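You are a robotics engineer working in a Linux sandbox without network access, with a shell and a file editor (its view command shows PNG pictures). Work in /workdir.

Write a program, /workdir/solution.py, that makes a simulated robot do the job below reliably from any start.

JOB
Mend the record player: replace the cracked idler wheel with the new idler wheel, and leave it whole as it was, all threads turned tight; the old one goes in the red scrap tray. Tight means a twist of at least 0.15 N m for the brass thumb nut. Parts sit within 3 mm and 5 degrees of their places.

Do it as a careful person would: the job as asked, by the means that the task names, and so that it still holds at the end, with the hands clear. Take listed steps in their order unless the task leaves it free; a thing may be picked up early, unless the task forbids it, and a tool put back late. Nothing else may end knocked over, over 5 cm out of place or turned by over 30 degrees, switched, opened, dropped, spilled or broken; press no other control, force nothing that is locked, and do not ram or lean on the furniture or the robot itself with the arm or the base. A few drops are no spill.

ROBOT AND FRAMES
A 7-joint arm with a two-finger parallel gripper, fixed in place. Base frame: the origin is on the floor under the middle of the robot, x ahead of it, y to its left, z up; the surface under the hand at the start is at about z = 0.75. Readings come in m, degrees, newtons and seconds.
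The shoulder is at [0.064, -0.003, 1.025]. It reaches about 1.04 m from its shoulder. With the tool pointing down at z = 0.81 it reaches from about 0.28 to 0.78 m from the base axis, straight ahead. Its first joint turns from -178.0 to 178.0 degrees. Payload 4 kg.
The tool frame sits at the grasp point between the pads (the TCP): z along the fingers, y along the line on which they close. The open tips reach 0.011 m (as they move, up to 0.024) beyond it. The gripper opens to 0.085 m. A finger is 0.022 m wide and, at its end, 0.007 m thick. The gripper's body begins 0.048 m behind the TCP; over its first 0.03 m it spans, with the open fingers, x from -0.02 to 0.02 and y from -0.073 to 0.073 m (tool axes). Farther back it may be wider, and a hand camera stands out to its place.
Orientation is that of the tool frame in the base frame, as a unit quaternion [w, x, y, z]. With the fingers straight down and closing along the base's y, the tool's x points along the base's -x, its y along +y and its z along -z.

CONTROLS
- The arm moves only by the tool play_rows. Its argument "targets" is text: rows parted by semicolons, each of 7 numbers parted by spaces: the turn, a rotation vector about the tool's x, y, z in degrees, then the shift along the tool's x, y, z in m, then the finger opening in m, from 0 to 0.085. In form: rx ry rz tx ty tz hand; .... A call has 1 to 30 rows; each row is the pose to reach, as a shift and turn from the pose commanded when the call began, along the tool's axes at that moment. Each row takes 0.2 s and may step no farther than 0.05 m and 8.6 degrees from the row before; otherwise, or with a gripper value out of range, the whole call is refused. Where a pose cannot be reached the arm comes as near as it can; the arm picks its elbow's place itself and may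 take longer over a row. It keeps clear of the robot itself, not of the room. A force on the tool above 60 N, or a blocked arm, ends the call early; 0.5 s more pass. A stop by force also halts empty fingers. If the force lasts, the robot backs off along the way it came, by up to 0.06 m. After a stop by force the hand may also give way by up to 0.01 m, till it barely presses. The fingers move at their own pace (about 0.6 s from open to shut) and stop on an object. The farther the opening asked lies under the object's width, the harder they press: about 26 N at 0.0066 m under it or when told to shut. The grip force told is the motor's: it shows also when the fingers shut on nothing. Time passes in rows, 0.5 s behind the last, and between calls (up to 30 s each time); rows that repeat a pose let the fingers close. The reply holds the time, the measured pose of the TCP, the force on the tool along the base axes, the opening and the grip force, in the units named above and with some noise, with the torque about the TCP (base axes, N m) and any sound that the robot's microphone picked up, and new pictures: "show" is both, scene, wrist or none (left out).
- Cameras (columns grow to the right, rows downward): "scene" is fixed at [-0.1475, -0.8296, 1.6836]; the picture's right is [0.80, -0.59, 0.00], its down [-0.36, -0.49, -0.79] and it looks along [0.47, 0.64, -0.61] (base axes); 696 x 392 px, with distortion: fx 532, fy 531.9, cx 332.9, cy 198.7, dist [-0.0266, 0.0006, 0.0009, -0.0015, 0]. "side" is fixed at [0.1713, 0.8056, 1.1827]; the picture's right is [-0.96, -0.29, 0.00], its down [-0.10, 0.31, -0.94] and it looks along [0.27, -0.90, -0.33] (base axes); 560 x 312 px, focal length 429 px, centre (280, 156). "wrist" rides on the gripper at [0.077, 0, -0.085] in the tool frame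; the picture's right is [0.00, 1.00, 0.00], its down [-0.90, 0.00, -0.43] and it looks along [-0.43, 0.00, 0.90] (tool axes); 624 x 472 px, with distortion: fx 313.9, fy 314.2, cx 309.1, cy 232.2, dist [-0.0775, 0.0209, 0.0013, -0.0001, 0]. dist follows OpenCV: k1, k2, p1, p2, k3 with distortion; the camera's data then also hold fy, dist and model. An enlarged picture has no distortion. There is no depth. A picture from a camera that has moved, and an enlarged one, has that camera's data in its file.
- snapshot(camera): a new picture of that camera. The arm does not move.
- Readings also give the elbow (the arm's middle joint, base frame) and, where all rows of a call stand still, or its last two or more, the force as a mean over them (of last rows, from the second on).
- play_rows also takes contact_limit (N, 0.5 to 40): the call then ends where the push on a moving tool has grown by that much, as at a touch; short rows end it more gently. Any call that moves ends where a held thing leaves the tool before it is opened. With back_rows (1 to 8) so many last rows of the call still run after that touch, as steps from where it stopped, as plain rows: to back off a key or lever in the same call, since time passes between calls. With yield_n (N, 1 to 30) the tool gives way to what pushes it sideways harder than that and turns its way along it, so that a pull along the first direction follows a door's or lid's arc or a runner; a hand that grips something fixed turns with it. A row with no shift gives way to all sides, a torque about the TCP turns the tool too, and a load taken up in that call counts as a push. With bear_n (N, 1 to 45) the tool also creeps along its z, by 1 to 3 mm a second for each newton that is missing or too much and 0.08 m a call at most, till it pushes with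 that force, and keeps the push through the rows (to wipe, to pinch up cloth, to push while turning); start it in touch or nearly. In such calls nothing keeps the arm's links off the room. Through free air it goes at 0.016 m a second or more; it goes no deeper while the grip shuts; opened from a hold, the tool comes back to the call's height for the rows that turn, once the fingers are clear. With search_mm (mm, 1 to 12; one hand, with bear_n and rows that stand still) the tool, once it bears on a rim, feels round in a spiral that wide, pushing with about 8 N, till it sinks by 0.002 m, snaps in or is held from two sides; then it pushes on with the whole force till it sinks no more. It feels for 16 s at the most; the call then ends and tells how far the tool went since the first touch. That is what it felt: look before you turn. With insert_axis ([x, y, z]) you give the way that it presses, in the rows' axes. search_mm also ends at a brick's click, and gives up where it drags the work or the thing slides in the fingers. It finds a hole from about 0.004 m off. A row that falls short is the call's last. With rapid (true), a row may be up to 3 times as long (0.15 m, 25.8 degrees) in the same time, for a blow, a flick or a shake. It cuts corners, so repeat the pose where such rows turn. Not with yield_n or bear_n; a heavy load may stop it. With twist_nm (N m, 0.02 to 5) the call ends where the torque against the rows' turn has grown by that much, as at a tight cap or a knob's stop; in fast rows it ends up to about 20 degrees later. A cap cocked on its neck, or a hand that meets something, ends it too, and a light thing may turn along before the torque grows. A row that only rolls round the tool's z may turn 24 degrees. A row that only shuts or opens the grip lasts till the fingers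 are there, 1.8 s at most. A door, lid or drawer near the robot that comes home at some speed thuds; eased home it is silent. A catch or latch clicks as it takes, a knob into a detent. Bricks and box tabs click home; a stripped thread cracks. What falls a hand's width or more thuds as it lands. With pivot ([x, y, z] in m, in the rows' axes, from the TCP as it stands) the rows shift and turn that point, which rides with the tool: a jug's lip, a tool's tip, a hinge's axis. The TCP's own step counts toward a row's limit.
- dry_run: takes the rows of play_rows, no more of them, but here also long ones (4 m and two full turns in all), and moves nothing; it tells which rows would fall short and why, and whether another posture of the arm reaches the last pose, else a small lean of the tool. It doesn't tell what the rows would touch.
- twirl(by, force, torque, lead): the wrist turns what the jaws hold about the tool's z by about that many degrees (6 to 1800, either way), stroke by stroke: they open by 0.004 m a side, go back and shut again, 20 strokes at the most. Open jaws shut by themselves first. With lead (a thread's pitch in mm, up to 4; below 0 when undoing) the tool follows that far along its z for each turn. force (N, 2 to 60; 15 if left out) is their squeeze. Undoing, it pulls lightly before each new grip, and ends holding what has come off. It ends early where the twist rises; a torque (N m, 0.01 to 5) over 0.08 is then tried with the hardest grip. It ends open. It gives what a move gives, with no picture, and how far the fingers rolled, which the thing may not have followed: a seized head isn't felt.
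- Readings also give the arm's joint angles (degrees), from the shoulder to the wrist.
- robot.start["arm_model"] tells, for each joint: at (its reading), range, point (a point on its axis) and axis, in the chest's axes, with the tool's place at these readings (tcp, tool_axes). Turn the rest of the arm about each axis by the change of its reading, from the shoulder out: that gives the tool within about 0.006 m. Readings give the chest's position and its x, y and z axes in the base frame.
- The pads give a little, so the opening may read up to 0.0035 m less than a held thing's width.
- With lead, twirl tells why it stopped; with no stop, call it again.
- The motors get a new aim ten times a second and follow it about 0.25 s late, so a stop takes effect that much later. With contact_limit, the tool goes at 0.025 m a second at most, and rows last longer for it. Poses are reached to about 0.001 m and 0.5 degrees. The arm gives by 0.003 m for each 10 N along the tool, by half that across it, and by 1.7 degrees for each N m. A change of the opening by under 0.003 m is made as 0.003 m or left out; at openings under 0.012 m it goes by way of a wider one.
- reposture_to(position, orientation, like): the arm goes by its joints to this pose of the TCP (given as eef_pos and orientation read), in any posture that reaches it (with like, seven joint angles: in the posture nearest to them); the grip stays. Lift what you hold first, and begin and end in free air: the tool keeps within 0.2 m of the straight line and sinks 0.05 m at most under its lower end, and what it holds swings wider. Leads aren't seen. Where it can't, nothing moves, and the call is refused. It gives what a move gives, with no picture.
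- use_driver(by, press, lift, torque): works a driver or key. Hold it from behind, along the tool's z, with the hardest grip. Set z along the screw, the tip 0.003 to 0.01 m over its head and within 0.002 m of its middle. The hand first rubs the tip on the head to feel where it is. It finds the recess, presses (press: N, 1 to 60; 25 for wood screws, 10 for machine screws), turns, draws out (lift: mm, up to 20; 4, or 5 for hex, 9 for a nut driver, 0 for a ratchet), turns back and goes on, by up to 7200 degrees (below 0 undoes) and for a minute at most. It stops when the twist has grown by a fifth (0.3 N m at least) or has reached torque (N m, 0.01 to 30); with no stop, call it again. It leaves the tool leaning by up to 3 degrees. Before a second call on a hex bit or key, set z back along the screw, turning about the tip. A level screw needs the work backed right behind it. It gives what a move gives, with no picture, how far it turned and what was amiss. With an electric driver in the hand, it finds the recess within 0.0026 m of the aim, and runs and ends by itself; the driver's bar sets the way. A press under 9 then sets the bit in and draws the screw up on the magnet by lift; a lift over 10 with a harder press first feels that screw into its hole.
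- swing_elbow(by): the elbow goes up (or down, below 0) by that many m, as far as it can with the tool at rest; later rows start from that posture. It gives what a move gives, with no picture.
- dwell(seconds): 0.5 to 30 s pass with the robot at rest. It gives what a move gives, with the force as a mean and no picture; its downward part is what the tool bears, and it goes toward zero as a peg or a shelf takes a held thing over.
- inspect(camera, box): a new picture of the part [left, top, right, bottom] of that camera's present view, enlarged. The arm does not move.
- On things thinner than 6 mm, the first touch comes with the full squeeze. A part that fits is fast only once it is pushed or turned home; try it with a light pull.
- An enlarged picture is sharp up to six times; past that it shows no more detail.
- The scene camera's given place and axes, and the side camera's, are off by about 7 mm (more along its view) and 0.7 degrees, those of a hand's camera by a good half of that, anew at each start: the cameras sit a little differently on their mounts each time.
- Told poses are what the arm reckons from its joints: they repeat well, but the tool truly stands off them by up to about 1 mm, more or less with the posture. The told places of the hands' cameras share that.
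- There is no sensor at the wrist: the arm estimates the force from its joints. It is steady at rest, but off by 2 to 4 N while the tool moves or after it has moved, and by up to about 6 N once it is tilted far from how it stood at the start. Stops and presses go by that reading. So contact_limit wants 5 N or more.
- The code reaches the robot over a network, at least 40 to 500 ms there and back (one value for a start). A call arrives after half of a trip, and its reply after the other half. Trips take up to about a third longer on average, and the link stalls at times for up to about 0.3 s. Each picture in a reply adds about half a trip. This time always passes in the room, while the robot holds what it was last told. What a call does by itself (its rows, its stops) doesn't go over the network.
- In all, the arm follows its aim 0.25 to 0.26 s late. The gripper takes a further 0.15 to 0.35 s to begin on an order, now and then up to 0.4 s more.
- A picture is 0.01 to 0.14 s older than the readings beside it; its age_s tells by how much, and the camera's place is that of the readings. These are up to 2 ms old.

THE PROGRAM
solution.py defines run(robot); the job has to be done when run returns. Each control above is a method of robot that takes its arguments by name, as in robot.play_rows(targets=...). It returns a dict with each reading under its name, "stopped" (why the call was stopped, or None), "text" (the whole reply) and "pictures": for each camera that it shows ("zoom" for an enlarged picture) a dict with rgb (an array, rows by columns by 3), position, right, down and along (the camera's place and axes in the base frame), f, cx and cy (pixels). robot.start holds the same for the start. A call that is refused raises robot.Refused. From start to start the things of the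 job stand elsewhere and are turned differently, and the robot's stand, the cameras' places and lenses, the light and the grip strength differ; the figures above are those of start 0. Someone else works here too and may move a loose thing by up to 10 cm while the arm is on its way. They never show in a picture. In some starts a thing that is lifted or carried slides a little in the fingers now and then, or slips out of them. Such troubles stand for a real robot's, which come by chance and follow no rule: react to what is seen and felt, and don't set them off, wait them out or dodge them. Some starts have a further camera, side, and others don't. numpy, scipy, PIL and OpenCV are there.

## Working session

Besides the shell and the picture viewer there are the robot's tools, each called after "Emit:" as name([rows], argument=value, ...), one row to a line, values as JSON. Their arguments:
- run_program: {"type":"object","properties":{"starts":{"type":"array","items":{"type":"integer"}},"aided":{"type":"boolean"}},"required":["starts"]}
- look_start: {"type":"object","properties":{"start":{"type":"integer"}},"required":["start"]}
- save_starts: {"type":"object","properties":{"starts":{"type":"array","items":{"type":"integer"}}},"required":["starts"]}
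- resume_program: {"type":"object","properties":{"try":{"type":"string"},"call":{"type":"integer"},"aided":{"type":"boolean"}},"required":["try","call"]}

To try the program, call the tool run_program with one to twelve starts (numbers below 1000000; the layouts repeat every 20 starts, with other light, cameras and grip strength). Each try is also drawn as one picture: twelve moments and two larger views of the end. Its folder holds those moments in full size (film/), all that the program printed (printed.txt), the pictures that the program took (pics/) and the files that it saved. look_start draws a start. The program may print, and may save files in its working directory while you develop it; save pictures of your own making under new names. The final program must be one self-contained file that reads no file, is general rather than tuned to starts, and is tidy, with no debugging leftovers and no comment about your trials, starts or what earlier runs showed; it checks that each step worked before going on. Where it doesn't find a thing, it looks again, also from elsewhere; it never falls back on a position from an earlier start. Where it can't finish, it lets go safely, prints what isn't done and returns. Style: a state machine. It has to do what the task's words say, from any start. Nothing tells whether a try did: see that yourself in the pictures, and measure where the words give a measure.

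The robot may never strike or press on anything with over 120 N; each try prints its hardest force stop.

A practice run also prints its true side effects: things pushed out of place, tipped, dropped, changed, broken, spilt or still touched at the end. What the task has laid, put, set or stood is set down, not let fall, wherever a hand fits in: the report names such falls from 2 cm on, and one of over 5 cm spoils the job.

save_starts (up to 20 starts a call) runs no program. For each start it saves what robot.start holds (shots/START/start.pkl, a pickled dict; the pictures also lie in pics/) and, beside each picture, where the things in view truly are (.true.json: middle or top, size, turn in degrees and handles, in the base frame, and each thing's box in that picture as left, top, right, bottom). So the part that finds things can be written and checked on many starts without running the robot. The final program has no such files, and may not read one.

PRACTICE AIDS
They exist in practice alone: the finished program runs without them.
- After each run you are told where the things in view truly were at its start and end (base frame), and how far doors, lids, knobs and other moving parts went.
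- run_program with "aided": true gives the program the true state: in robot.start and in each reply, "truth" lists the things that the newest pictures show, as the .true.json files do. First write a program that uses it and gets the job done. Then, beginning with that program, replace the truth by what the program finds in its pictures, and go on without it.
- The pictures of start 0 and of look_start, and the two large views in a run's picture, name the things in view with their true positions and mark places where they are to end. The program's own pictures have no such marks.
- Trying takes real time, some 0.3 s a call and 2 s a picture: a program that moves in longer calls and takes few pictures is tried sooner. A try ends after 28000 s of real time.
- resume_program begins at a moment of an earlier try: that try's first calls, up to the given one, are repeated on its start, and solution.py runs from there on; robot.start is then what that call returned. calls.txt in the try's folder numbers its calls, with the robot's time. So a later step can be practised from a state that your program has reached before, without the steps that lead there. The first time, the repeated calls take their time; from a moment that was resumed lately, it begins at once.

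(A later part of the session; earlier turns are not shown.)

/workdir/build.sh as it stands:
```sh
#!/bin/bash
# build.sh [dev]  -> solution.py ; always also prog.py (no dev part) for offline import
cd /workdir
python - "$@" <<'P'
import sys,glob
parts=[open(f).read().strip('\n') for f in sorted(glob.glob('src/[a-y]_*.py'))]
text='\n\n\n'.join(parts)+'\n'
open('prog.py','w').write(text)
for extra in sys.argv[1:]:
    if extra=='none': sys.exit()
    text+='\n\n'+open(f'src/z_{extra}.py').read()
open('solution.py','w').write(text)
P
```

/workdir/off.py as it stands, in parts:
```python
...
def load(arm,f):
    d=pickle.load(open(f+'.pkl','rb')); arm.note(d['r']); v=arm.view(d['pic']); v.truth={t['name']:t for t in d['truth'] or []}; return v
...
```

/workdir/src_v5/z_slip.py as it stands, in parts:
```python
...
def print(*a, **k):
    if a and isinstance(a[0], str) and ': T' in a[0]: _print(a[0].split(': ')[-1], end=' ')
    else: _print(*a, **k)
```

```bash
cd /workdir && python - <<'P'
import json,glob,numpy as np,os
from PIL import Image, ImageDraw
tiles=[]
for run in sorted(glob.glob('runs/038_*')):
    z=[(f,json.load(open(f))) for f in sorted(glob.glob(run+'/pics/*_zoom.json'))]
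    top=max(d['f'] for f,d in z[1:] if d['position'][2]<1.0)
    print(run,[(os.path.basename(f)[:3],round(d['f']),round(d['position'][2],3)) for f,d in z if d['f']>0.9*top])
P
```

```text
runs/038_start1000 [('028', 1784, 1.153), ('075', 1871, 1.155), ('117', 1398, 0.973), ('130', 1398, 0.956), ('177', 1399, 0.957), ('185', 1262, 0.968), ('193', 1398, 0.971)]
runs/038_start1001 [('028', 1771, 1.155), ('099', 1583, 0.972), ('106', 1444, 0.947), ('111', 1569, 0.957), ('155', 1565, 0.957), ('164', 1462, 0.967), ('171', 1567, 0.972)]
runs/038_start1002 [('029', 1751, 1.153), ('104', 1442, 0.973), ('111', 1300, 0.947), ('116', 1440, 0.957), ('164', 1440, 0.957), ('172', 1310, 0.968), ('180', 1440, 0.973)]
runs/038_start1003 [('028', 1809, 1.165), ('118', 1507, 0.972), ('125', 1389, 0.947), ('131', 1516, 0.957), ('180', 1508, 0.958), ('188', 1380, 0.967), ('196', 1483, 0.97)]
runs/038_start1004 [('030', 1858, 1.16), ('108', 1500, 0.973), ('116', 1359, 0.946), ('121', 1485, 0.956), ('167', 1496, 0.957), ('175', 1375, 0.967), ('183', 1470, 0.969)]
runs/038_start1005 [('027', 1860, 1.154), ('100', 1565, 0.973), ('107', 1453, 0.947), ('112', 1557, 0.957), ('160', 1548, 0.957), ('168', 1427, 0.966), ('175', 1544, 0.97)]
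runs/038_start1006 [('029', 1834, 1.163), ('101', 1495, 0.972), ('109', 1372, 0.947), ('114', 1507, 0.957), ('159', 1496, 0.958), ('168', 1357, 0.967), ('175', 1470, 0.97)]
runs/038_start1007 [('029', 1775, 1.155), ('101', 1557, 0.973), ('109', 1416, 0.946), ('114', 1533, 0.956), ('159', 1544, 0.957), ('168', 1416, 0.968), ('175', 1533, 0.97)]
runs/038_start1008 [('030', 1842, 1.154), ('104', 1595, 0.973), ('112', 1472, 0.946), ('117', 1582, 0.956), ('162', 1583, 0.958), ('171', 1464, 0.967), ('178', 1599, 0.974)]
runs/038_start1009 [('028', 1850, 1.154), ('104', 1601, 0.972), ('111', 1490, 0.946), ('116', 1599, 0.956), ('161', 1596, 0.957), ('169', 1492, 0.967), ('177', 1584, 0.971)]
runs/038_start1010 [('030', 1858, 1.155), ('103', 1485, 0.973), ('110', 1350, 0.946), ('116', 1485, 0.957), ('161', 1485, 0.958), ('169', 1349, 0.966), ('177', 1496, 0.972)]
runs/038_start1011 [('028', 1799, 1.155), ('102', 1505, 0.972), ('109', 1382, 0.946), ('114', 1515, 0.956), ('158', 1515, 0.957), ('167', 1382, 0.968), ('174', 1515, 0.973)]
```

```bash
cd /workdir && python - <<'P'
import json,glob,numpy as np,os
from PIL import Image, ImageDraw
tiles=[]
for run in sorted(glob.glob('runs/038_*')):
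    z=[(f,json.load(open(f))) for f in sorted(glob.glob(run+'/pics/*_zoom.json'))]
    top=max(d['f'] for f,d in z[1:] if d['position'][2]<1.0)
    caps=[(f,d) for f,d in z if d['f']>0.9*top and d['position'][2]<1.0]
    pair=Image.new('RGB',(460,230))
    for i,(f,d) in enumerate((caps[0],caps[-1])):
        im=Image.open(f[:-5]+'.png').convert('RGB');w,h=im.size
        im=im.crop((w//2-235,h//2-235,w//2+235,h//2+235)).resize((230,230),Image.LANCZOS)
        ImageDraw.Draw(im).text((3,3),run[-4:]+(' before' if i==0 else ' after'),fill=(255,255,0))
        pair.paste(im,(230*i,0))
    tiles.append(pair)
sheet=Image.new('RGB',(3*466,4*234),'white')
for i,t in enumerate(tiles): sheet.paste(t,((i%3)*466,(i//3)*234))
sheet.save('/tmp/caps038.png')
P
```

```text
(no output)
```

View /tmp/caps038.png

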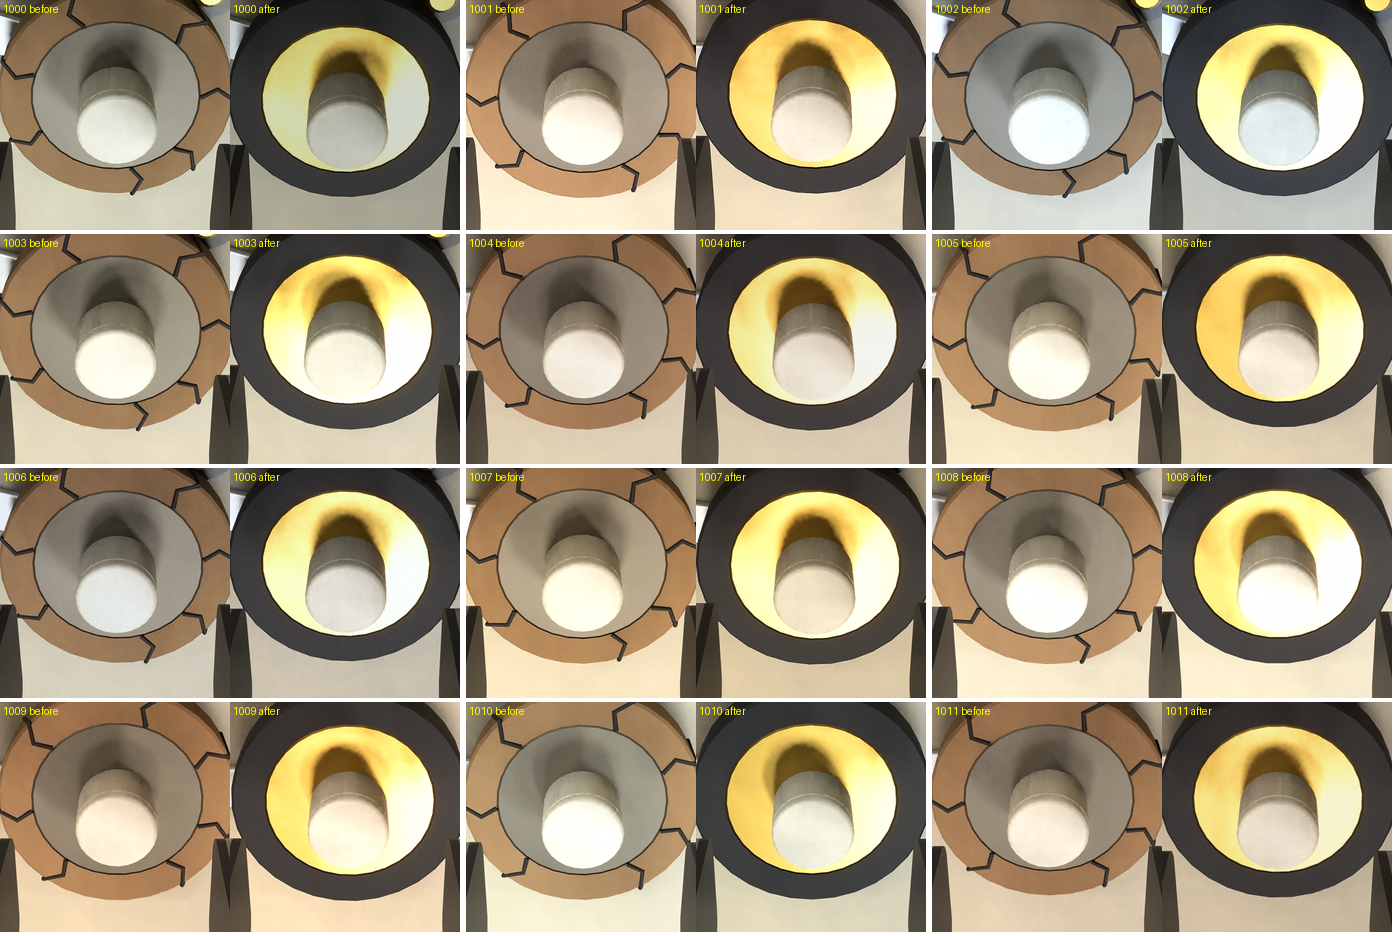

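```bash
cd /workdir && cat src/z_res.py; cat src/c_arm.py; grep -n "^NUT" -B1 -A4 solution.py; grep -n "def usual_hold" -A8 solution.py
```

```text
_RES={'player': [[0.47548078421069845, -0.03294615109395253, 0.8196636479149833], [[0.10452846830367958, 0.9945218948389636, -6.546906715344732e-08], [-0.9945218948389655, 0.1045284683036794, -6.824612900736683e-09], [5.6154357237495324e-11, 6.582378705206545e-08, 0.9999999999999979]]], 'tray': [[0.5781467572277512, -0.3270109275315526, 0.7536636479149833], [[0.07669661727336308, -0.9970544763947572, 0.0], [0.9970544763947572, 0.07669661727336308, 0.0], [0.0, 0.0, 1.0]]], 'grey': [177.1171875, 189.05859375, 190.3125], 'places': {'cracked idler wheel': [[0.43688255194855946, -0.07229632960671079, 0.8344636451194433], [[0.10452846830367943, 0.9945218948389628, -6.546906715344729e-08], [-0.9945218948389642, 0.10452846830367936, -6.824612900736681e-09], [5.615435723749597e-11, 6.582378705206541e-08, 0.9999999999999973]]], 'keeper cap': [[0.43688255113019614, -0.07229632969201849, 0.8469636451194432], [[0.10452846830367943, 0.9945218948389628, -6.546906715344729e-08], [-0.9945218948389642, 0.10452846830367936, -6.824612900736681e-09], [5.615435723749597e-11, 6.582378705206541e-08, 0.9999999999999973]]], 'platter': [[0.4754807811336523, -0.03294615141470932, 0.8666636479149833], [[0.10452846830367943, 0.9945218948389628, -6.546906715344729e-08], [-0.9945218948389642, 0.10452846830367936, -6.824612900736681e-09], [5.615435723749597e-11, 6.582378705206541e-08, 0.9999999999999973]]], 'new idler wheel': [[0.5902595245947081, 0.19008615722426872, 0.7746465593080649], [[0.9999999230114183, -9.505014461769088e-06, -0.0003922840964130745], [9.24804153776346e-06, 0.9999997854021122, -0.0006550650372851504], [0.0003922902386323882, 0.0006550613589930042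, 0.9999997085014498]]]}, 'held': None, 'hold': None, 'mount': [[0.07640534769190777, -0.0011656013373805333, -0.07386451974486256], [[-0.0028726029721941704, -0.9045274765308108, -0.4264056664175185], [0.9999787346520557, -0.00010178446538977546, -0.006520727229129993], [0.005854775472915403, -0.42641533021307576, 0.9045085338256549]]], 'rest': [[0.41620565017987576, 0.21530846037741455, 0.7916636479149833], [[1.0, 0.0, 0.0], [0.0, 1.0, 0.0], [0.0, 0.0, 1.0]]]}
_ST={'stopped': None, 't': 0.0, 'eef_pos': [0.4119, -0.2056, 1.1059], 'orientation': [0.0, 0.0, 1.0, -0.002], 'ft_force': [0.0, 0.0, 0.0], 'wrist_torque': [0.0, 0.0, 0.0], 'finger_gap': 0.0851, 'grip_force': 0.1, 'joint angles': [-5.1, 13.6, 33.4, 81.7, -7.2, 86.9, -141.9], 'elbow': [0.161, -0.0152, 1.4331], 'chest position': [-0.0001, -0.0001, 1.0248], 'chest axes': [[1.0, -0.0004, 0.0], [0.0004, 1.0, 0.0], [0.0, 0.0, 1.0]], 'pictures': {'wrist': {'position': [0.3367, -0.2052, 1.1907], 'right': [0.0001, 1.0, -0.005], 'down': [0.9027, 0.0021, 0.4303], 'along': [0.4303, -0.0046, -0.9027], 'f': 313.9, 'cx': 309.1, 'cy': 232.2, 'fy': 314.2, 'dist': [-0.0775, 0.0209, 0.0013, -0.0001, 0.0], 'model': 'radial', 'age_s': 0.015}}, 'arm_model': {'at': [-5.07, 13.57, 33.44, 81.67, -7.22, 86.85, -141.85], 'range': [[-175.0, 175.0], [-126.0, 126.0], [-175.0, 175.0], [2.0, 145.0], [-175.0, 175.0], [-117.0, 117.0], [-175.0, 175.0]], 'point': [[0.06, 0.0, -0.1284], [0.0595, -0.0054, 0.0], [0.1081, -0.0161, 0.2045], [0.1612, -0.0154, 0.4082], [0.3287, -0.139, 0.3963], [0.412, -0.2043, 0.3907], [0.412, -0.2049, 0.2233]], 'axis': [[0.0, 0.0, 1.0], [0.0884, 0.9961, 0.0], [-0.2337, 0.0207, -0.9721], [0.6073, 0.7839, -0.1293], [-0.7852, 0.617, 0.0529], [0.6177, 0.7864, -0.0039], [0.0008, 0.0043, 1.0]], 'slides': [False, False, False,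 False, False, False, False], 'tcp': [0.4118, -0.2055, 0.0812], 'tool_axes': [[-1.0, 0.0001, 0.0008], [0.0001, 1.0, -0.0043], [-0.0008, -0.0043, -1.0]]}}

def _resume(robot):
    _D['log'] = open('log.txt', 'w'); px = _Proxy(robot); now = robot.start
    _ST['pictures']['wrist']['rgb'] = np.zeros((472, 624, 3)); px.start = _ST
    _D['job'] = job = Repair(px); job.arm.note(now); job.arm.opening = now['finger_gap']
    P = lambda x: x and Pose(x[0], np.array(x[1])); parts = {p.name: p for p in _NAMES}
    b = job.bench; b.player, b.tray, b.grey, b.platter_rest = P(_RES['player']), P(_RES['tray']), np.array(_RES['grey']), P(_RES['rest'])
    b.places = {parts[k]: P(x) for k, x in _RES['places'].items()}; job.arm.mount = P(_RES['mount'])
    job.arm.held = parts.get(_RES['held']); job.worker.hold = P(_RES['hold'])
    if job.arm.held: job.arm.opening = 0.0
    return job
def run(robot):
    t0 = time.time(); job = _resume(robot)
    try: _after(job)
    except Exception: print(traceback.format_exc()[-900:])
    finally:
        pickle.dump(_D['views'], open('views.pkl', 'wb')); print('calls', _D['n'], 'sim %.0f real %.0f' % (_D['t'], time.time() - t0))
# ---------------------------------------------------------------------------------------------
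# The arm and its hand camera
# ---------------------------------------------------------------------------------------------

FULL_OPENING = 0.085
GIVE = 0.0005


def tip_reach(opening):
    """How far the fingertips stand out beyond the tool point."""
    return np.sqrt(0.0575 ** 2 - (opening / 2 - 0.0055) ** 2) - 0.033


def hand_points(opening):
    """Points on the fingers, the body, the camera and its line of sight, in the tool's frame."""
    side, tip = opening / 2, tip_reach(opening)
    sections = [(0.011, side, tip), (0.011, side + 0.007, tip), (0.011, side + 0.012, tip - 0.012),
                (0.014, side + 0.018, tip - 0.035), (0.019, side + 0.030, tip - 0.050),
                (0.020, 0.073, -0.048)]
    fingers = [(a * x, b * y, z) for x, y, z in sections for a in (-1, 0, 1) for b in (-1, 1)]
    camera = [(x, y, -0.065) for x in (0.06, 0.11) for y in (-0.025, 0.0, 0.025)]
    return np.array(fingers + camera + [(0.025, 0.0, -0.005), (0.045, 0.0, -0.035)])


def tool_pose(point, yaw, axis=UP):
    """The tool at a point, its fingers pointing against axis."""
    return Pose(point, tip_over(axis) @ turn(UP, yaw) @ FINGERS_DOWN)


def usual_hold(part, lean):
    """The tool's pose in the frame of a gripped part, whose x points to the camera's side."""
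    R = turn((0, 1, 0), -lean) @ turn(UP, 180) @ FINGERS_DOWN
    depth = part.depth - 0.011 * abs(np.sin(np.radians(lean)))
    return Pose(-depth * UP - tip_reach(part.width) * R[:, 2], R)


def lean_of(hold):
    return float(np.degrees(np.arctan2(hold.axis[0], -hold.axis[2])))


def yaw_of(tool):
    return bearing(-(tip_over(-tool.axis).T @ tool.R)[:, 0])


class Arm:
    """Moves the tool, watches the grip and takes the hand camera's pictures."""

    def __init__(self, robot):
        self.robot = robot
        self.opening = FULL_OPENING
        self.held = None
        self.sounds = ''
        self.balance = np.ones(3)
        self.note(robot.start)
        model = robot.start['arm_model']
        joints = np.array(model['point']) + robot.start['chest position']
        self.shoulder = np.array([*joints[0, :2], joints[1, 2]])
        self.span = np.linalg.norm(joints[3] - joints[1]) + np.linalg.norm(joints[5] - joints[3])
        self.hand_length = np.linalg.norm(joints[5] - self.pose.p)
        picture = robot.start['pictures']['wrist']
        self.told_mount = self.mount = self.pose.inverse() @ told_camera(picture)
        self.lens = View(picture, self.mount)

    def note(self, reply):
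        w, x, y, z = reply['orientation']
        self.pose = Pose(reply['eef_pos'], Rotation.from_quat([x, y, z, w]).as_matrix())
        self.reply = reply
        self.sounds += str(reply.get('heard', ''))
        return reply

    @property
    def pace(self):
        return 0.016 if self.held else 0.03

    def azimuth(self, point):
        return bearing(point - self.shoulder)

    def roll(self, tool):
        """The wrist's roll for a tool pose: 0 with the camera on the side away from the robot."""
        return wrap(yaw_of(tool) - self.azimuth(tool.p) + 180.0)

    def facing(self, point, roll):
        return tool_pose(point, self.azimuth(point) + roll - 180.0)

    def reaches(self, tool):
        wrist = tool.p - self.hand_length * tool.axis
        return 0.27 < np.linalg.norm(wrist - self.shoulder) < self.span - 0.012

    def within_reach(self, tool):
        """The pose, leaned toward the robot as far as it takes to reach it."""
        hinge = level_ray(self.azimuth(tool.p) - 90.0)
        leaned = (Pose(tool.p, turn(hinge, lean) @ tool.R) for lean in range(0, 45))
        return next((pose for pose in leaned if self.reaches(pose)), tool)

    def play(self, poses, origin=None, **options):
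        """Runs rows through the poses and raises a setback if the held part is gone."""
        origin = (origin or self.pose).inverse()
        rows = []
        for pose in poses:
            step = origin @ pose
            numbers = (*Rotation.from_matrix(step.R).as_rotvec(degrees=True), *step.p, self.opening)
            rows.append(' '.join(f'{n:.5f}' for n in numbers))
        self.note(self.robot.play_rows(targets=';'.join(rows), **options))
        stopped = self.reply['stopped'] or ''
        if self.held and ('left the tool' in stopped or self.reply['finger_gap'] < 0.6 * self.held.width):
            lost, self.held = self.held, None
            raise Setback(f'the {lost.name} left the fingers')
        return stopped

    def grips(self, part):
        """Whether the pads, which give a little, have this part and nothing else between them."""
        return -0.0025 < self.reply['finger_gap'] - part.width < 0.0008

    def set_opening(self, opening):
        self.opening = opening
        self.play([self.pose])

    def route(self, goal):
        """Poses along the straight line to a goal that keep the wrist off its stops."""
        start, wrist = self.pose, self.reply['joint angles'][6]
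        roll = wrist + wrap(self.roll(start) - wrist)
        rolling = self.roll(goal) - roll
        if abs(wrap(rolling)) < 15:
            rolling = wrap(rolling)
        swing = wrap(self.azimuth(goal.p) - self.azimuth(start.p)) + rolling
        angle = abs(swing) + np.degrees(np.linalg.norm(goal.axis - start.axis))
        count = int(max(np.linalg.norm(goal.p - start.p) / self.pace, angle / 7.5)) + 1
        return [tool_pose(start.p + s * (goal.p - start.p), yaw_of(start) + s * swing,
                          -unit(start.axis + s * (goal.axis - start.axis)))
                for s in np.linspace(0, 1, count + 1)]

    def follow(self, route):
        """Moves through free air along a route that may have steps in its height."""
        poses = []
        for last, pose in zip([self.pose] + route, route):
            shift, swing = last.inward(pose.p), Rotation.from_matrix(last.R.T @ pose.R).as_rotvec()
            rows = max(np.linalg.norm(shift) / (1.2 * self.pace), np.degrees(np.linalg.norm(swing)) / 8.3)
            count = int(rows) + 1
            poses += [last.nudged(np.r_[shift, swing] * (k + 1) / count) for k in range(count)]
        poses += route[-1:]
        for first in range(0, len(poses), 22):
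            stopped = self.play(poses[first:first + 22], poses[first - 1] if first else None)
            if stopped:
                raise Setback(f'a move ended early: {stopped}')

    def move(self, goal):
        self.follow(self.route(goal)[1:])

    def rise_to(self, height):
        if self.pose.p[2] < height:
            self.move(self.within_reach(Pose((*self.pose.p[:2], height), self.pose.R)))

    def shift(self, way, **options):
        """Moves by a short way from the commanded pose, which differs from the read one in contact."""
        count = int(np.linalg.norm(way) / 0.02) + 1
        return self.play([self.pose.shifted(way * (k + 1) / count) for k in range(count)], **options)

    def feel(self, way, limit=6.0, expected=None):
        """Moves until something stops the tool and tells whether it did.

        A stop that comes before the expected distance is tested by pressing on a little.
        """
        start, direction, length = self.pose.p, unit(way), np.linalg.norm(way)
        for _ in range(8):
            left = length - (self.pose.p - start) @ direction
            if left < 0.0005 or not self.shift(left * direction, contact_limit=limit):
                return False
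            if expected is not None and (self.pose.p - start) @ direction > expected:
                return True
            before = self.pose.p
            self.shift(0.0015 * direction)
            if (self.pose.p - before) @ direction < 0.0006:
                self.shift(-0.0015 * direction)
                return True
        return True

    def press(self, force, **options):
        self.play([self.pose] * 6, bear_n=force, insert_axis=(-UP @ self.pose.R).tolist(), **options)

    def ease_off(self):
        """Takes all but a light touch off what the tool presses down on."""
        excess = self.reply['ft_force'][2] - 4.0
        if excess > 1.0:
            self.shift(GIVE * excess * UP)

    def comes_away(self):
        """Tries what is gripped with a light pull."""
        start = self.pose.p[2]
        self.shift(0.004 * UP)
        if self.pose.p[2] > start + 0.002:
            return True
        self.shift(-0.004 * UP)
        return False

    def twirl(self, **options):
        self.note(self.robot.twirl(**options))
        self.opening = self.reply['finger_gap']
        return self.reply['stopped'] or ''

    def raise_elbow(self):
        self.note(self.robot.swing_elbow(by=0.3))

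    def reposture(self, tool):
        """Goes to a pose high above the table with the elbow up and the wrist in mid range."""
        x, y, z, w = Rotation.from_matrix(tool.R).as_quat().tolist()
        like = [self.azimuth(tool.p), 20.0, 0.0, 80.0, 0.0, 80.0, self.roll(tool)]
        self.note(self.robot.reposture_to(position=tool.p.tolist(), orientation=[w, x, y, z], like=like))

    def view(self, picture):
        tool = Pose(self.pose.p, told_camera(picture).R @ self.told_mount.R.T)
        return View(picture, tool @ self.mount, tool, self.balance)

    def look(self):
        return self.view(self.robot.snapshot(camera='wrist')['pictures']['wrist'])

    def zoom(self, point, radius):
        """An enlarged picture of what lies within radius of a point."""
        self.lens.camera = self.pose @ self.mount
        size = np.array(self.lens.rgb.shape[1::-1])
        half = size / 2 * np.clip(2 * radius / self.lens.pixel(point) / size[1], 1 / 6, 1.0)
        middle = np.clip(self.lens.project(point), half, size - half)
        box = [int(n) for n in (*(middle - half), *(middle + half))]
        return self.view(self.robot.inspect(camera='wrist', box=box)['pictures']['zoom'])


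35-
36:NUT_BODY = (Ring(0.0122, 0, 0, 0), Ring(0.0125, -0.001, -0.012, 0))
37-CAP_BODY = (Ring(0.0078, -0.0004, -0.0004, 0), Ring(0.0079, -0.0004, -0.0122, 0))
38:NUT = Part('thumb nut', (*NUT_BODY, Ring(0.0032, 0, 0, 0)), 0.013, 0.012, 0.026, 0.010, 0.042,
39-           underside=(*NUT_BODY, Ring(0.0041, 0, 0, 0)))
40-CAP = Part('keeper cap', CAP_BODY, 0.008, 0.0125, 0.016, 0.010, 0.034,
41-           underside=(*CAP_BODY, Ring(0.0037, 0, 0, 0)))
42-PLATTER = Part('platter', (Ring(0.0807, -0.014, -0.014, -1), Ring(0.0189, -0.0008, -0.014, 1)),
572:def usual_hold(part, lean):
573-    """The tool's pose in the frame of a gripped part, whose x points to the camera's side."""
574-    R = turn((0, 1, 0), -lean) @ turn(UP, 180) @ FINGERS_DOWN
575-    depth = part.depth - 0.011 * abs(np.sin(np.radians(lean)))
576-    return Pose(-depth * UP - tip_reach(part.width) * R[:, 2], R)
577-
578-
579-def lean_of(hold):
580-    return float(np.degrees(np.arctan2(hold.axis[0], -hold.axis[2])))
```

```bash
cd /workdir && for r in 1001 1000 1006; do grep twirl runs/038_start$r/calls.txt | tail -1; done; cat > solution.py <<'P'
import numpy as np
def run(robot):
    s = robot.start
    print('start', s['stopped'], s['eef_pos'], s['finger_gap'], s['wrist_torque'], s['joint angles'][6])
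    r = robot.play_rows(targets='0 0 0 0 0 0 0;0 0 0 0 0 0 0;0 0 0 0 0 0 0;0 0 0 0 0 0 0')
    t0, j0 = r['wrist_torque'][2], r['joint angles'][6]
    print('shut', r['finger_gap'], r['grip_force'], r['wrist_torque'], j0)
    for sign, n in ((1, 10), (-1, 30)):
        out = []
        for k in range(n):
            r = robot.play_rows(targets=f'0 0 {sign*0.5} 0 0 0 0;' * 2 + f'0 0 {sign*0.5} 0 0 0 0')
            out.append('%.1f:%.2f' % (r['joint angles'][6] - j0, r['wrist_torque'][2] - t0))
            if sign > 0 and abs(r['wrist_torque'][2] - t0) > 0.24: break
        print('tighten' if sign > 0 else 'undo', ' '.join(out))
P
```

```text
209 633.1 s twirl
242 693.8 s twirl
210 667.6 s twirl
```

Emit:
resume_program(try="038_start1001", call=209)

```text
start 1001: the program ran to its end; ended at 673 s after 34 calls; force stops 0; side effects: ph nut is still touched; picture: runs/039_start1001/film.png
truly, at the start (base frame, m): portable record player middle [0.388, -0.086, 0.815], turned -96.0 degrees; new idler wheel middle [0.583, 0.24, 0.771], turned 173.0 degrees; record platter middle [0.398, -0.042, 0.846], turned -96.0 degrees; brass thumb nut middle [0.398, -0.042, 0.873], turned -96.0 degrees; red scrap tray top [0.59, -0.27, 0.754], turned -90.0 degrees
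truly, at the end (base frame, m): portable record player middle [0.387, -0.086, 0.815], turned -96.0 degrees; new idler wheel middle [0.352, -0.072, 0.83], turned 135.0 degrees; record platter middle [0.397, -0.042, 0.846], turned -93.0 degrees; brass thumb nut middle [0.397, -0.041, 0.873], turned -160.0 degrees; cracked idler wheel middle [0.592, -0.271, 0.758], turned -109.0 degrees; red scrap tray top [0.59, -0.27, 0.754], turned -90.0 degrees; red scrap tray middle [0.59, -0.27, 0.764], turned -90.0 degrees; record player leaflet middle [0.76, -0.01, 0.883], turned -90.0 degrees; spares board middle [0.583, 0.241, 0.762], turned -97.0 degrees
start the twist at the wrist rose to the torque asked for [0.3975, -0.0415, 0.892] 0.0384 [-0.13, 0.03, -0.12] -54.7
shut 0.0256 32.7 [-0.18, -0.13, -0.06] -54.6
tighten -0.1:0.17 -0.5:0.18 -1.0:0.26
undo -1.0:0.01 -0.6:-0.02 -0.1:0.03 0.3:-0.03 0.4:0.02 0.8:-0.06 1.2:-0.05 1.5:-0.08 1.9:-0.06 2.3:-0.08 2.6:-0.13 3.0:-0.19 3.7:-0.24 3.8:-0.13 4.4:-0.25 4.6:-0.15 5.1:-0.22 5.6:-0.24 5.6:-0.18 6.1:-0.29 6.6:-0.26 6.7:-0.23 7.2:-0.27 7.7:-0.23 8.2:-0.30 8.7:-0.31 9.2:-0.25 9.4:-0.19 9.9:-0.15 10.1:-0.23
```

```bash
cd /workdir && ./build.sh && cmp solution.py solution_038.py && echo restored
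```

```text
restored
```

Emit:
run_program(starts=[2012,2013,2014,2015,2016,2017,2018,2019,3120,3123,3126,3129])

```text
start 2012: the program ran to its end; ended at 683 s after 221 calls; force stops 0; side effects: none; picture: runs/040_start2012/film.png
truly, at the start (base frame, m): portable record player middle [0.426, 0.007, 0.815], turned -86.0 degrees; new idler wheel middle [0.582, 0.258, 0.771], turned -177.0 degrees; record platter middle [0.428, 0.052, 0.846], turned -86.0 degrees; brass thumb nut middle [0.428, 0.052, 0.873], turned -86.0 degrees; red scrap tray top [0.564, -0.295, 0.754], turned -77.0 degrees; red scrap tray middle [0.564, -0.295, 0.764], turned -77.0 degrees
truly, at the end (base frame, m): portable record player middle [0.426, 0.007, 0.815], turned -86.0 degrees; new idler wheel middle [0.388, 0.014, 0.83], turned 159.0 degrees; record platter middle [0.428, 0.052, 0.846], turned -89.0 degrees; brass thumb nut middle [0.428, 0.052, 0.873], turned 174.0 degrees; cracked idler wheel middle [0.565, -0.294, 0.758], turned -119.0 degrees; red scrap tray top [0.564, -0.295, 0.754], turned -77.0 degrees; record player leaflet middle [0.76, -0.01, 0.883], turned -90.0 degrees; spares board middle [0.582, 0.258, 0.762], turned -87.0 degrees
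The record player is mended.

start 2013: the program ran to its end; ended at 720 s after 224 calls; force stops 0; side effects: none; picture: runs/040_start2013/film.png
truly, at the start (base frame, m): portable record player middle [0.41, 0.006, 0.815], turned -88.0 degrees; new idler wheel middle [0.585, 0.258, 0.771], turned -176.0 degrees; record platter middle [0.414, 0.051, 0.846], turned -88.0 degrees; brass thumb nut middle [0.414, 0.051, 0.873], turned -88.0 degrees; red scrap tray top [0.588, -0.316, 0.754], turned -83.0 degrees; record player leaflet middle [0.768, -0.015, 0.883], turned -87.0 degrees; red scrap tray middle [0.588, -0.316, 0.764], turned -83.0 degrees
truly, at the end (base frame, m): portable record player middle [0.41, 0.006, 0.815], turned -88.0 degrees; new idler wheel middle [0.373, 0.014, 0.83], turned 160.0 degrees; record platter middle [0.414, 0.051, 0.846], turned -98.0 degrees; brass thumb nut middle [0.414, 0.051, 0.873], turned 172.0 degrees; cracked idler wheel middle [0.589, -0.316, 0.758], turned -128.0 degrees; red scrap tray top [0.589, -0.316, 0.754], turned -83.0 degrees; spares board middle [0.585, 0.258, 0.762], turned -86.0 degrees; record player leaflet middle [0.768, -0.015, 0.883], turned -87.0 degrees
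The record player is mended.

start 2014: the program ran to its end; ended at 654 s after 221 calls; force stops 0; side effects: none; picture: runs/040_start2014/film.png
truly, at the start (base frame, m): portable record player middle [0.383, -0.105, 0.815], turned -84.0 degrees; new idler wheel middle [0.632, 0.198, 0.771], turned -162.0 degrees; record platter middle [0.383, -0.06, 0.846], turned -84.0 degrees; brass thumb nut middle [0.383, -0.06, 0.873], turned -84.0 degrees; red scrap tray top [0.564, -0.358, 0.754], turned -79.0 degrees; red scrap tray middle [0.564, -0.358, 0.764], turned -79.0 degrees
truly, at the end (base frame, m): portable record player middle [0.383, -0.105, 0.815], turned -84.0 degrees; new idler wheel middle [0.345, -0.099, 0.83], turned 160.0 degrees; record platter middle [0.383, -0.059, 0.846], turned -85.0 degrees; brass thumb nut middle [0.383, -0.059, 0.873], turned -167.0 degrees; cracked idler wheel middle [0.565, -0.359, 0.758], turned -101.0 degrees; red scrap tray top [0.564, -0.358, 0.754], turned -79.0 degrees; record player leaflet middle [0.768, -0.106, 0.883], turned -92.0 degrees
The record player is mended.

start 2015: the program ran to its end; ended at 158 s after 114 calls; force stops 0; side effects: none; picture: runs/040_start2015/film.png
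truly, at the start (base frame, m): portable record player middle [0.355, 0.397, 0.815], turned -38.0 degrees; new idler wheel middle [0.389, 0.658, 0.771], turned -135.0 degrees; record platter middle [0.322, 0.429, 0.846], turned -38.0 degrees; brass thumb nut middle [0.322, 0.429, 0.873], turned -38.0 degrees; red scrap tray top [0.749, 0.229, 0.754], turned -72.0 degrees
truly, at the end (base frame, m): portable record player middle [0.355, 0.397, 0.815], turned -38.0 degrees; new idler wheel middle [0.389, 0.658, 0.771], turned -135.0 degrees; record platter middle [0.322, 0.429, 0.846], turned -38.0 degrees; brass thumb nut middle [0.322, 0.429, 0.873], turned -38.0 degrees; red scrap tray top [0.749, 0.229, 0.754], turned -72.0 degrees; spares board middle [0.389, 0.658, 0.762], turned -45.0 degrees
Could not calibrate the hand camera: the spindle was not felt
Could not calibrate the hand camera: the spindle was not felt
Could not calibrate the hand camera: the spindle was not felt
Could not calibrate the hand camera: the spindle was not felt
Could not calibrate the hand camera: the spindle was not felt
Could not calibrate the hand camera: the spindle was not felt
Not done: calibrate the hand camera; find the new wheel, the scrap tray and room for the platter; take off the thumb nut; take off the platter; take off the keeper cap; put the cracked wheel in the scrap tray; fit the new wheel; press the keeper cap on; put the platter back; put the thumb nut on the spindle; turn the thumb nut tight

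start 2016: the program ran to its end; ended at 677 s after 224 calls; force stops 0; side effects: none; picture: runs/040_start2016/film.png
truly, at the start (base frame, m): portable record player middle [0.423, 0.385, 0.815], turned -47.0 degrees; new idler wheel middle [0.344, 0.695, 0.771], turned -130.0 degrees; record platter middle [0.396, 0.421, 0.846], turned -47.0 degrees; brass thumb nut middle [0.396, 0.421, 0.873], turned -47.0 degrees; red scrap tray top [0.709, 0.298, 0.754], turned -75.0 degrees
truly, at the end (base frame, m): portable record player middle [0.422, 0.385, 0.815], turned -47.0 degrees; new idler wheel middle [0.389, 0.367, 0.83], turned -149.0 degrees; record platter middle [0.396, 0.422, 0.846], turned -48.0 degrees; brass thumb nut middle [0.396, 0.422, 0.873], turned 137.0 degrees; cracked idler wheel middle [0.71, 0.298, 0.758], turned -71.0 degrees; red scrap tray top [0.71, 0.298, 0.754], turned -75.0 degrees; record player leaflet middle [0.653, 0.639, 0.883], turned -46.0 degrees; spares board middle [0.344, 0.695, 0.762], turned -40.0 degrees
The record player is mended.

start 2017: the program ran to its end; ended at 777 s after 257 calls; force stops 0; side effects: none; picture: runs/040_start2017/film.png
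truly, at the start (base frame, m): portable record player middle [0.377, -0.025, 0.815], turned -86.0 degrees; new idler wheel middle [0.586, 0.249, 0.771], turned 175.0 degrees; record platter middle [0.379, 0.021, 0.846], turned -86.0 degrees; brass thumb nut middle [0.379, 0.021, 0.873], turned -86.0 degrees; red scrap tray top [0.564, -0.315, 0.754], turned -69.0 degrees; red scrap tray middle [0.564, -0.315, 0.764], turned -69.0 degrees; record player leaflet middle [0.76, -0.01, 0.883], turned -90.0 degrees
truly, at the end (base frame, m): portable record player middle [0.377, -0.025, 0.815], turned -86.0 degrees; new idler wheel middle [0.339, -0.018, 0.83], turned 146.0 degrees; record platter middle [0.379, 0.021, 0.846], turned -79.0 degrees; brass thumb nut middle [0.379, 0.021, 0.873], turned -170.0 degrees; cracked idler wheel middle [0.564, -0.315, 0.758], turned -115.0 degrees; red scrap tray top [0.564, -0.315, 0.754], turned -69.0 degrees; spares board middle [0.586, 0.248, 0.762], turned -95.0 degrees; record player leaflet middle [0.76, -0.01, 0.883], turned -90.0 degrees
Could not put the platter back: the platter left the fingers
Could not put the platter back: the platter does not lie between the pads
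The record player is mended.

start 2018: the program ran to its end; ended at 631 s after 217 calls; force stops 0; side effects: none; picture: runs/040_start2018/film.png
truly, at the start (base frame, m): portable record player middle [0.424, 0.298, 0.815], turned -48.0 degrees; new idler wheel middle [0.35, 0.543, 0.771], turned -134.0 degrees; record platter middle [0.397, 0.335, 0.846], turned -48.0 degrees; brass thumb nut middle [0.397, 0.335, 0.873], turned -48.0 degrees; red scrap tray top [0.699, 0.167, 0.754], turned -48.0 degrees; record player leaflet middle [0.644, 0.499, 0.883], turned -45.0 degrees; spares board middle [0.35, 0.543, 0.762], turned -44.0 degrees; red scrap tray middle [0.699, 0.167, 0.764], turned -48.0 degrees
truly, at the end (base frame, m): portable record player middle [0.424, 0.298, 0.815], turned -48.0 degrees; new idler wheel middle [0.39, 0.281, 0.83], turned -155.0 degrees; record platter middle [0.397, 0.335, 0.846], turned -48.0 degrees; brass thumb nut middle [0.397, 0.335, 0.873], turned 166.0 degrees; cracked idler wheel middle [0.7, 0.169, 0.758], turned -73.0 degrees; red scrap tray top [0.7, 0.167, 0.754], turned -48.0 degrees; record player leaflet middle [0.644, 0.499, 0.883], turned -45.0 degrees; spares board middle [0.35, 0.543, 0.762], turned -44.0 degrees
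The record player is mended.

start 2019: the program ran to its end; ended at 727 s after 221 calls; force stops 0; side effects: none; picture: runs/040_start2019/film.png
truly, at the start (base frame, m): portable record player middle [0.34, 0.404, 0.815], turned -35.0 degrees; new idler wheel middle [0.227, 0.668, 0.771], turned -125.0 degrees; record platter middle [0.305, 0.433, 0.846], turned -35.0 degrees; brass thumb nut middle [0.305, 0.433, 0.873], turned -35.0 degrees; red scrap tray top [0.594, 0.27, 0.754], turned -46.0 degrees; red scrap tray middle [0.594, 0.27, 0.764], turned -46.0 degrees
truly, at the end (base frame, m): portable record player middle [0.339, 0.404, 0.815], turned -35.0 degrees; new idler wheel middle [0.31, 0.379, 0.83], turned -145.0 degrees; record platter middle [0.305, 0.434, 0.846], turned -35.0 degrees; brass thumb nut middle [0.305, 0.434, 0.873], turned 166.0 degrees; cracked idler wheel middle [0.596, 0.271, 0.758], turned -64.0 degrees; red scrap tray top [0.594, 0.27, 0.754], turned -46.0 degrees; record player leaflet middle [0.529, 0.623, 0.883], turned -43.0 degrees; spares board middle [0.227, 0.668, 0.762], turned -35.0 degrees
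The record player is mended.

start 3120: the program ran to its end; ended at 764 s after 265 calls; force stops 0; side effects: none; picture: runs/040_start3120/film.png
truly, at the start (base frame, m): portable record player middle [0.388, -0.012, 0.815], turned -97.0 degrees; new idler wheel middle [0.59, 0.29, 0.771], turned 180.0 degrees; record platter middle [0.399, 0.032, 0.846], turned -97.0 degrees; brass thumb nut middle [0.399, 0.032, 0.873], turned -97.0 degrees; red scrap tray top [0.582, -0.27, 0.754], turned -109.0 degrees; spares board middle [0.59, 0.29, 0.762], turned -90.0 degrees
truly, at the end (base frame, m): portable record player middle [0.388, -0.011, 0.815], turned -97.0 degrees; new idler wheel middle [0.352, 0.003, 0.83], turned 151.0 degrees; record platter middle [0.398, 0.033, 0.846], turned -99.0 degrees; brass thumb nut middle [0.398, 0.033, 0.873], turned 163.0 degrees; cracked idler wheel middle [0.583, -0.271, 0.758], turned -126.0 degrees; red scrap tray top [0.582, -0.27, 0.754], turned -109.0 degrees; record player leaflet middle [0.762, 0.042, 0.883], turned -91.0 degrees; spares board middle [0.59, 0.29, 0.762], turned -90.0 degrees
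Could not take off the platter: the platter met something on its way down
Could not take off the platter: the platter met something on its way down
Could not put the thumb nut on the spindle: the thumb nut left the fingers
The record player is mended.

start 3123: the program ran to its end; ended at 704 s after 218 calls; force stops 0; side effects: none; picture: runs/040_start3123/film.png
truly, at the start (base frame, m): portable record player middle [0.377, 0.442, 0.815], turned -41.0 degrees; new idler wheel middle [0.286, 0.717, 0.771], turned -134.0 degrees; record platter middle [0.347, 0.476, 0.846], turned -41.0 degrees; brass thumb nut middle [0.347, 0.476, 0.873], turned -41.0 degrees; red scrap tray top [0.618, 0.296, 0.754], turned -52.0 degrees; spares board middle [0.286, 0.717, 0.762], turned -44.0 degrees
truly, at the end (base frame, m): portable record player middle [0.377, 0.442, 0.815], turned -41.0 degrees; new idler wheel middle [0.345, 0.421, 0.83], turned -150.0 degrees; record platter middle [0.346, 0.476, 0.846], turned -44.0 degrees; brass thumb nut middle [0.347, 0.476, 0.873], turned 139.0 degrees; cracked idler wheel middle [0.621, 0.295, 0.758], turned -70.0 degrees; red scrap tray top [0.619, 0.296, 0.754], turned -52.0 degrees; record player leaflet middle [0.597, 0.625, 0.883], turned -47.0 degrees; spares board middle [0.285, 0.717, 0.762], turned -44.0 degrees
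The record player is mended.

start 3126: the program ran to its end; ended at 643 s after 219 calls; force stops 0; side effects: none; picture: runs/040_start3126/film.png
truly, at the start (base frame, m): portable record player middle [0.368, 0.339, 0.815], turned -45.0 degrees; new idler wheel middle [0.302, 0.674, 0.771], turned -130.0 degrees; record platter middle [0.34, 0.374, 0.846], turned -45.0 degrees; brass thumb nut middle [0.34, 0.374, 0.873], turned -45.0 degrees; red scrap tray top [0.682, 0.254, 0.754], turned -34.0 degrees; red scrap tray middle [0.682, 0.254, 0.764], turned -34.0 degrees
truly, at the end (base frame, m): portable record player middle [0.368, 0.339, 0.815], turned -45.0 degrees; record platter middle [0.34, 0.374, 0.846], turned -46.0 degrees; brass thumb nut middle [0.34, 0.374, 0.873], turned 165.0 degrees; cracked idler wheel middle [0.682, 0.255, 0.758], turned -72.0 degrees; red scrap tray top [0.682, 0.254, 0.754], turned -34.0 degrees; record player leaflet middle [0.599, 0.62, 0.883], turned -45.0 degrees; spares board middle [0.301, 0.674, 0.762], turned -40.0 degrees
The record player is mended.

start 3129: the program ran to its end; ended at 660 s after 218 calls; force stops 0; side effects: none; picture: runs/040_start3129/film.png
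truly, at the start (base frame, m): portable record player middle [0.474, -0.078, 0.815], turned -84.0 degrees; new idler wheel middle [0.59, 0.19, 0.771], turned 180.0 degrees; record platter middle [0.475, -0.033, 0.846], turned -84.0 degrees; brass thumb nut middle [0.475, -0.033, 0.873], turned -84.0 degrees; red scrap tray top [0.576, -0.328, 0.754], turned -94.0 degrees; record player leaflet middle [0.769, -0.085, 0.883], turned -89.0 degrees; spares board middle [0.59, 0.19, 0.762], turned -90.0 degrees; red scrap tray middle [0.576, -0.328, 0.764], turned -94.0 degrees
truly, at the end (base frame, m): portable record player middle [0.474, -0.078, 0.815], turned -84.0 degrees; new idler wheel middle [0.436, -0.072, 0.83], turned 149.0 degrees; record platter middle [0.474, -0.033, 0.846], turned -84.0 degrees; brass thumb nut middle [0.474, -0.033, 0.873], turned 161.0 degrees; cracked idler wheel middle [0.578, -0.328, 0.758], turned -106.0 degrees; red scrap tray top [0.576, -0.328, 0.754], turned -94.0 degrees; record player leaflet middle [0.769, -0.085, 0.883], turned -89.0 degrees; spares board middle [0.59, 0.19, 0.762], turned -90.0 degrees; red scrap tray middle [0.576, -0.328, 0.764], turned -94.0 degrees
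The record player is mended.
```

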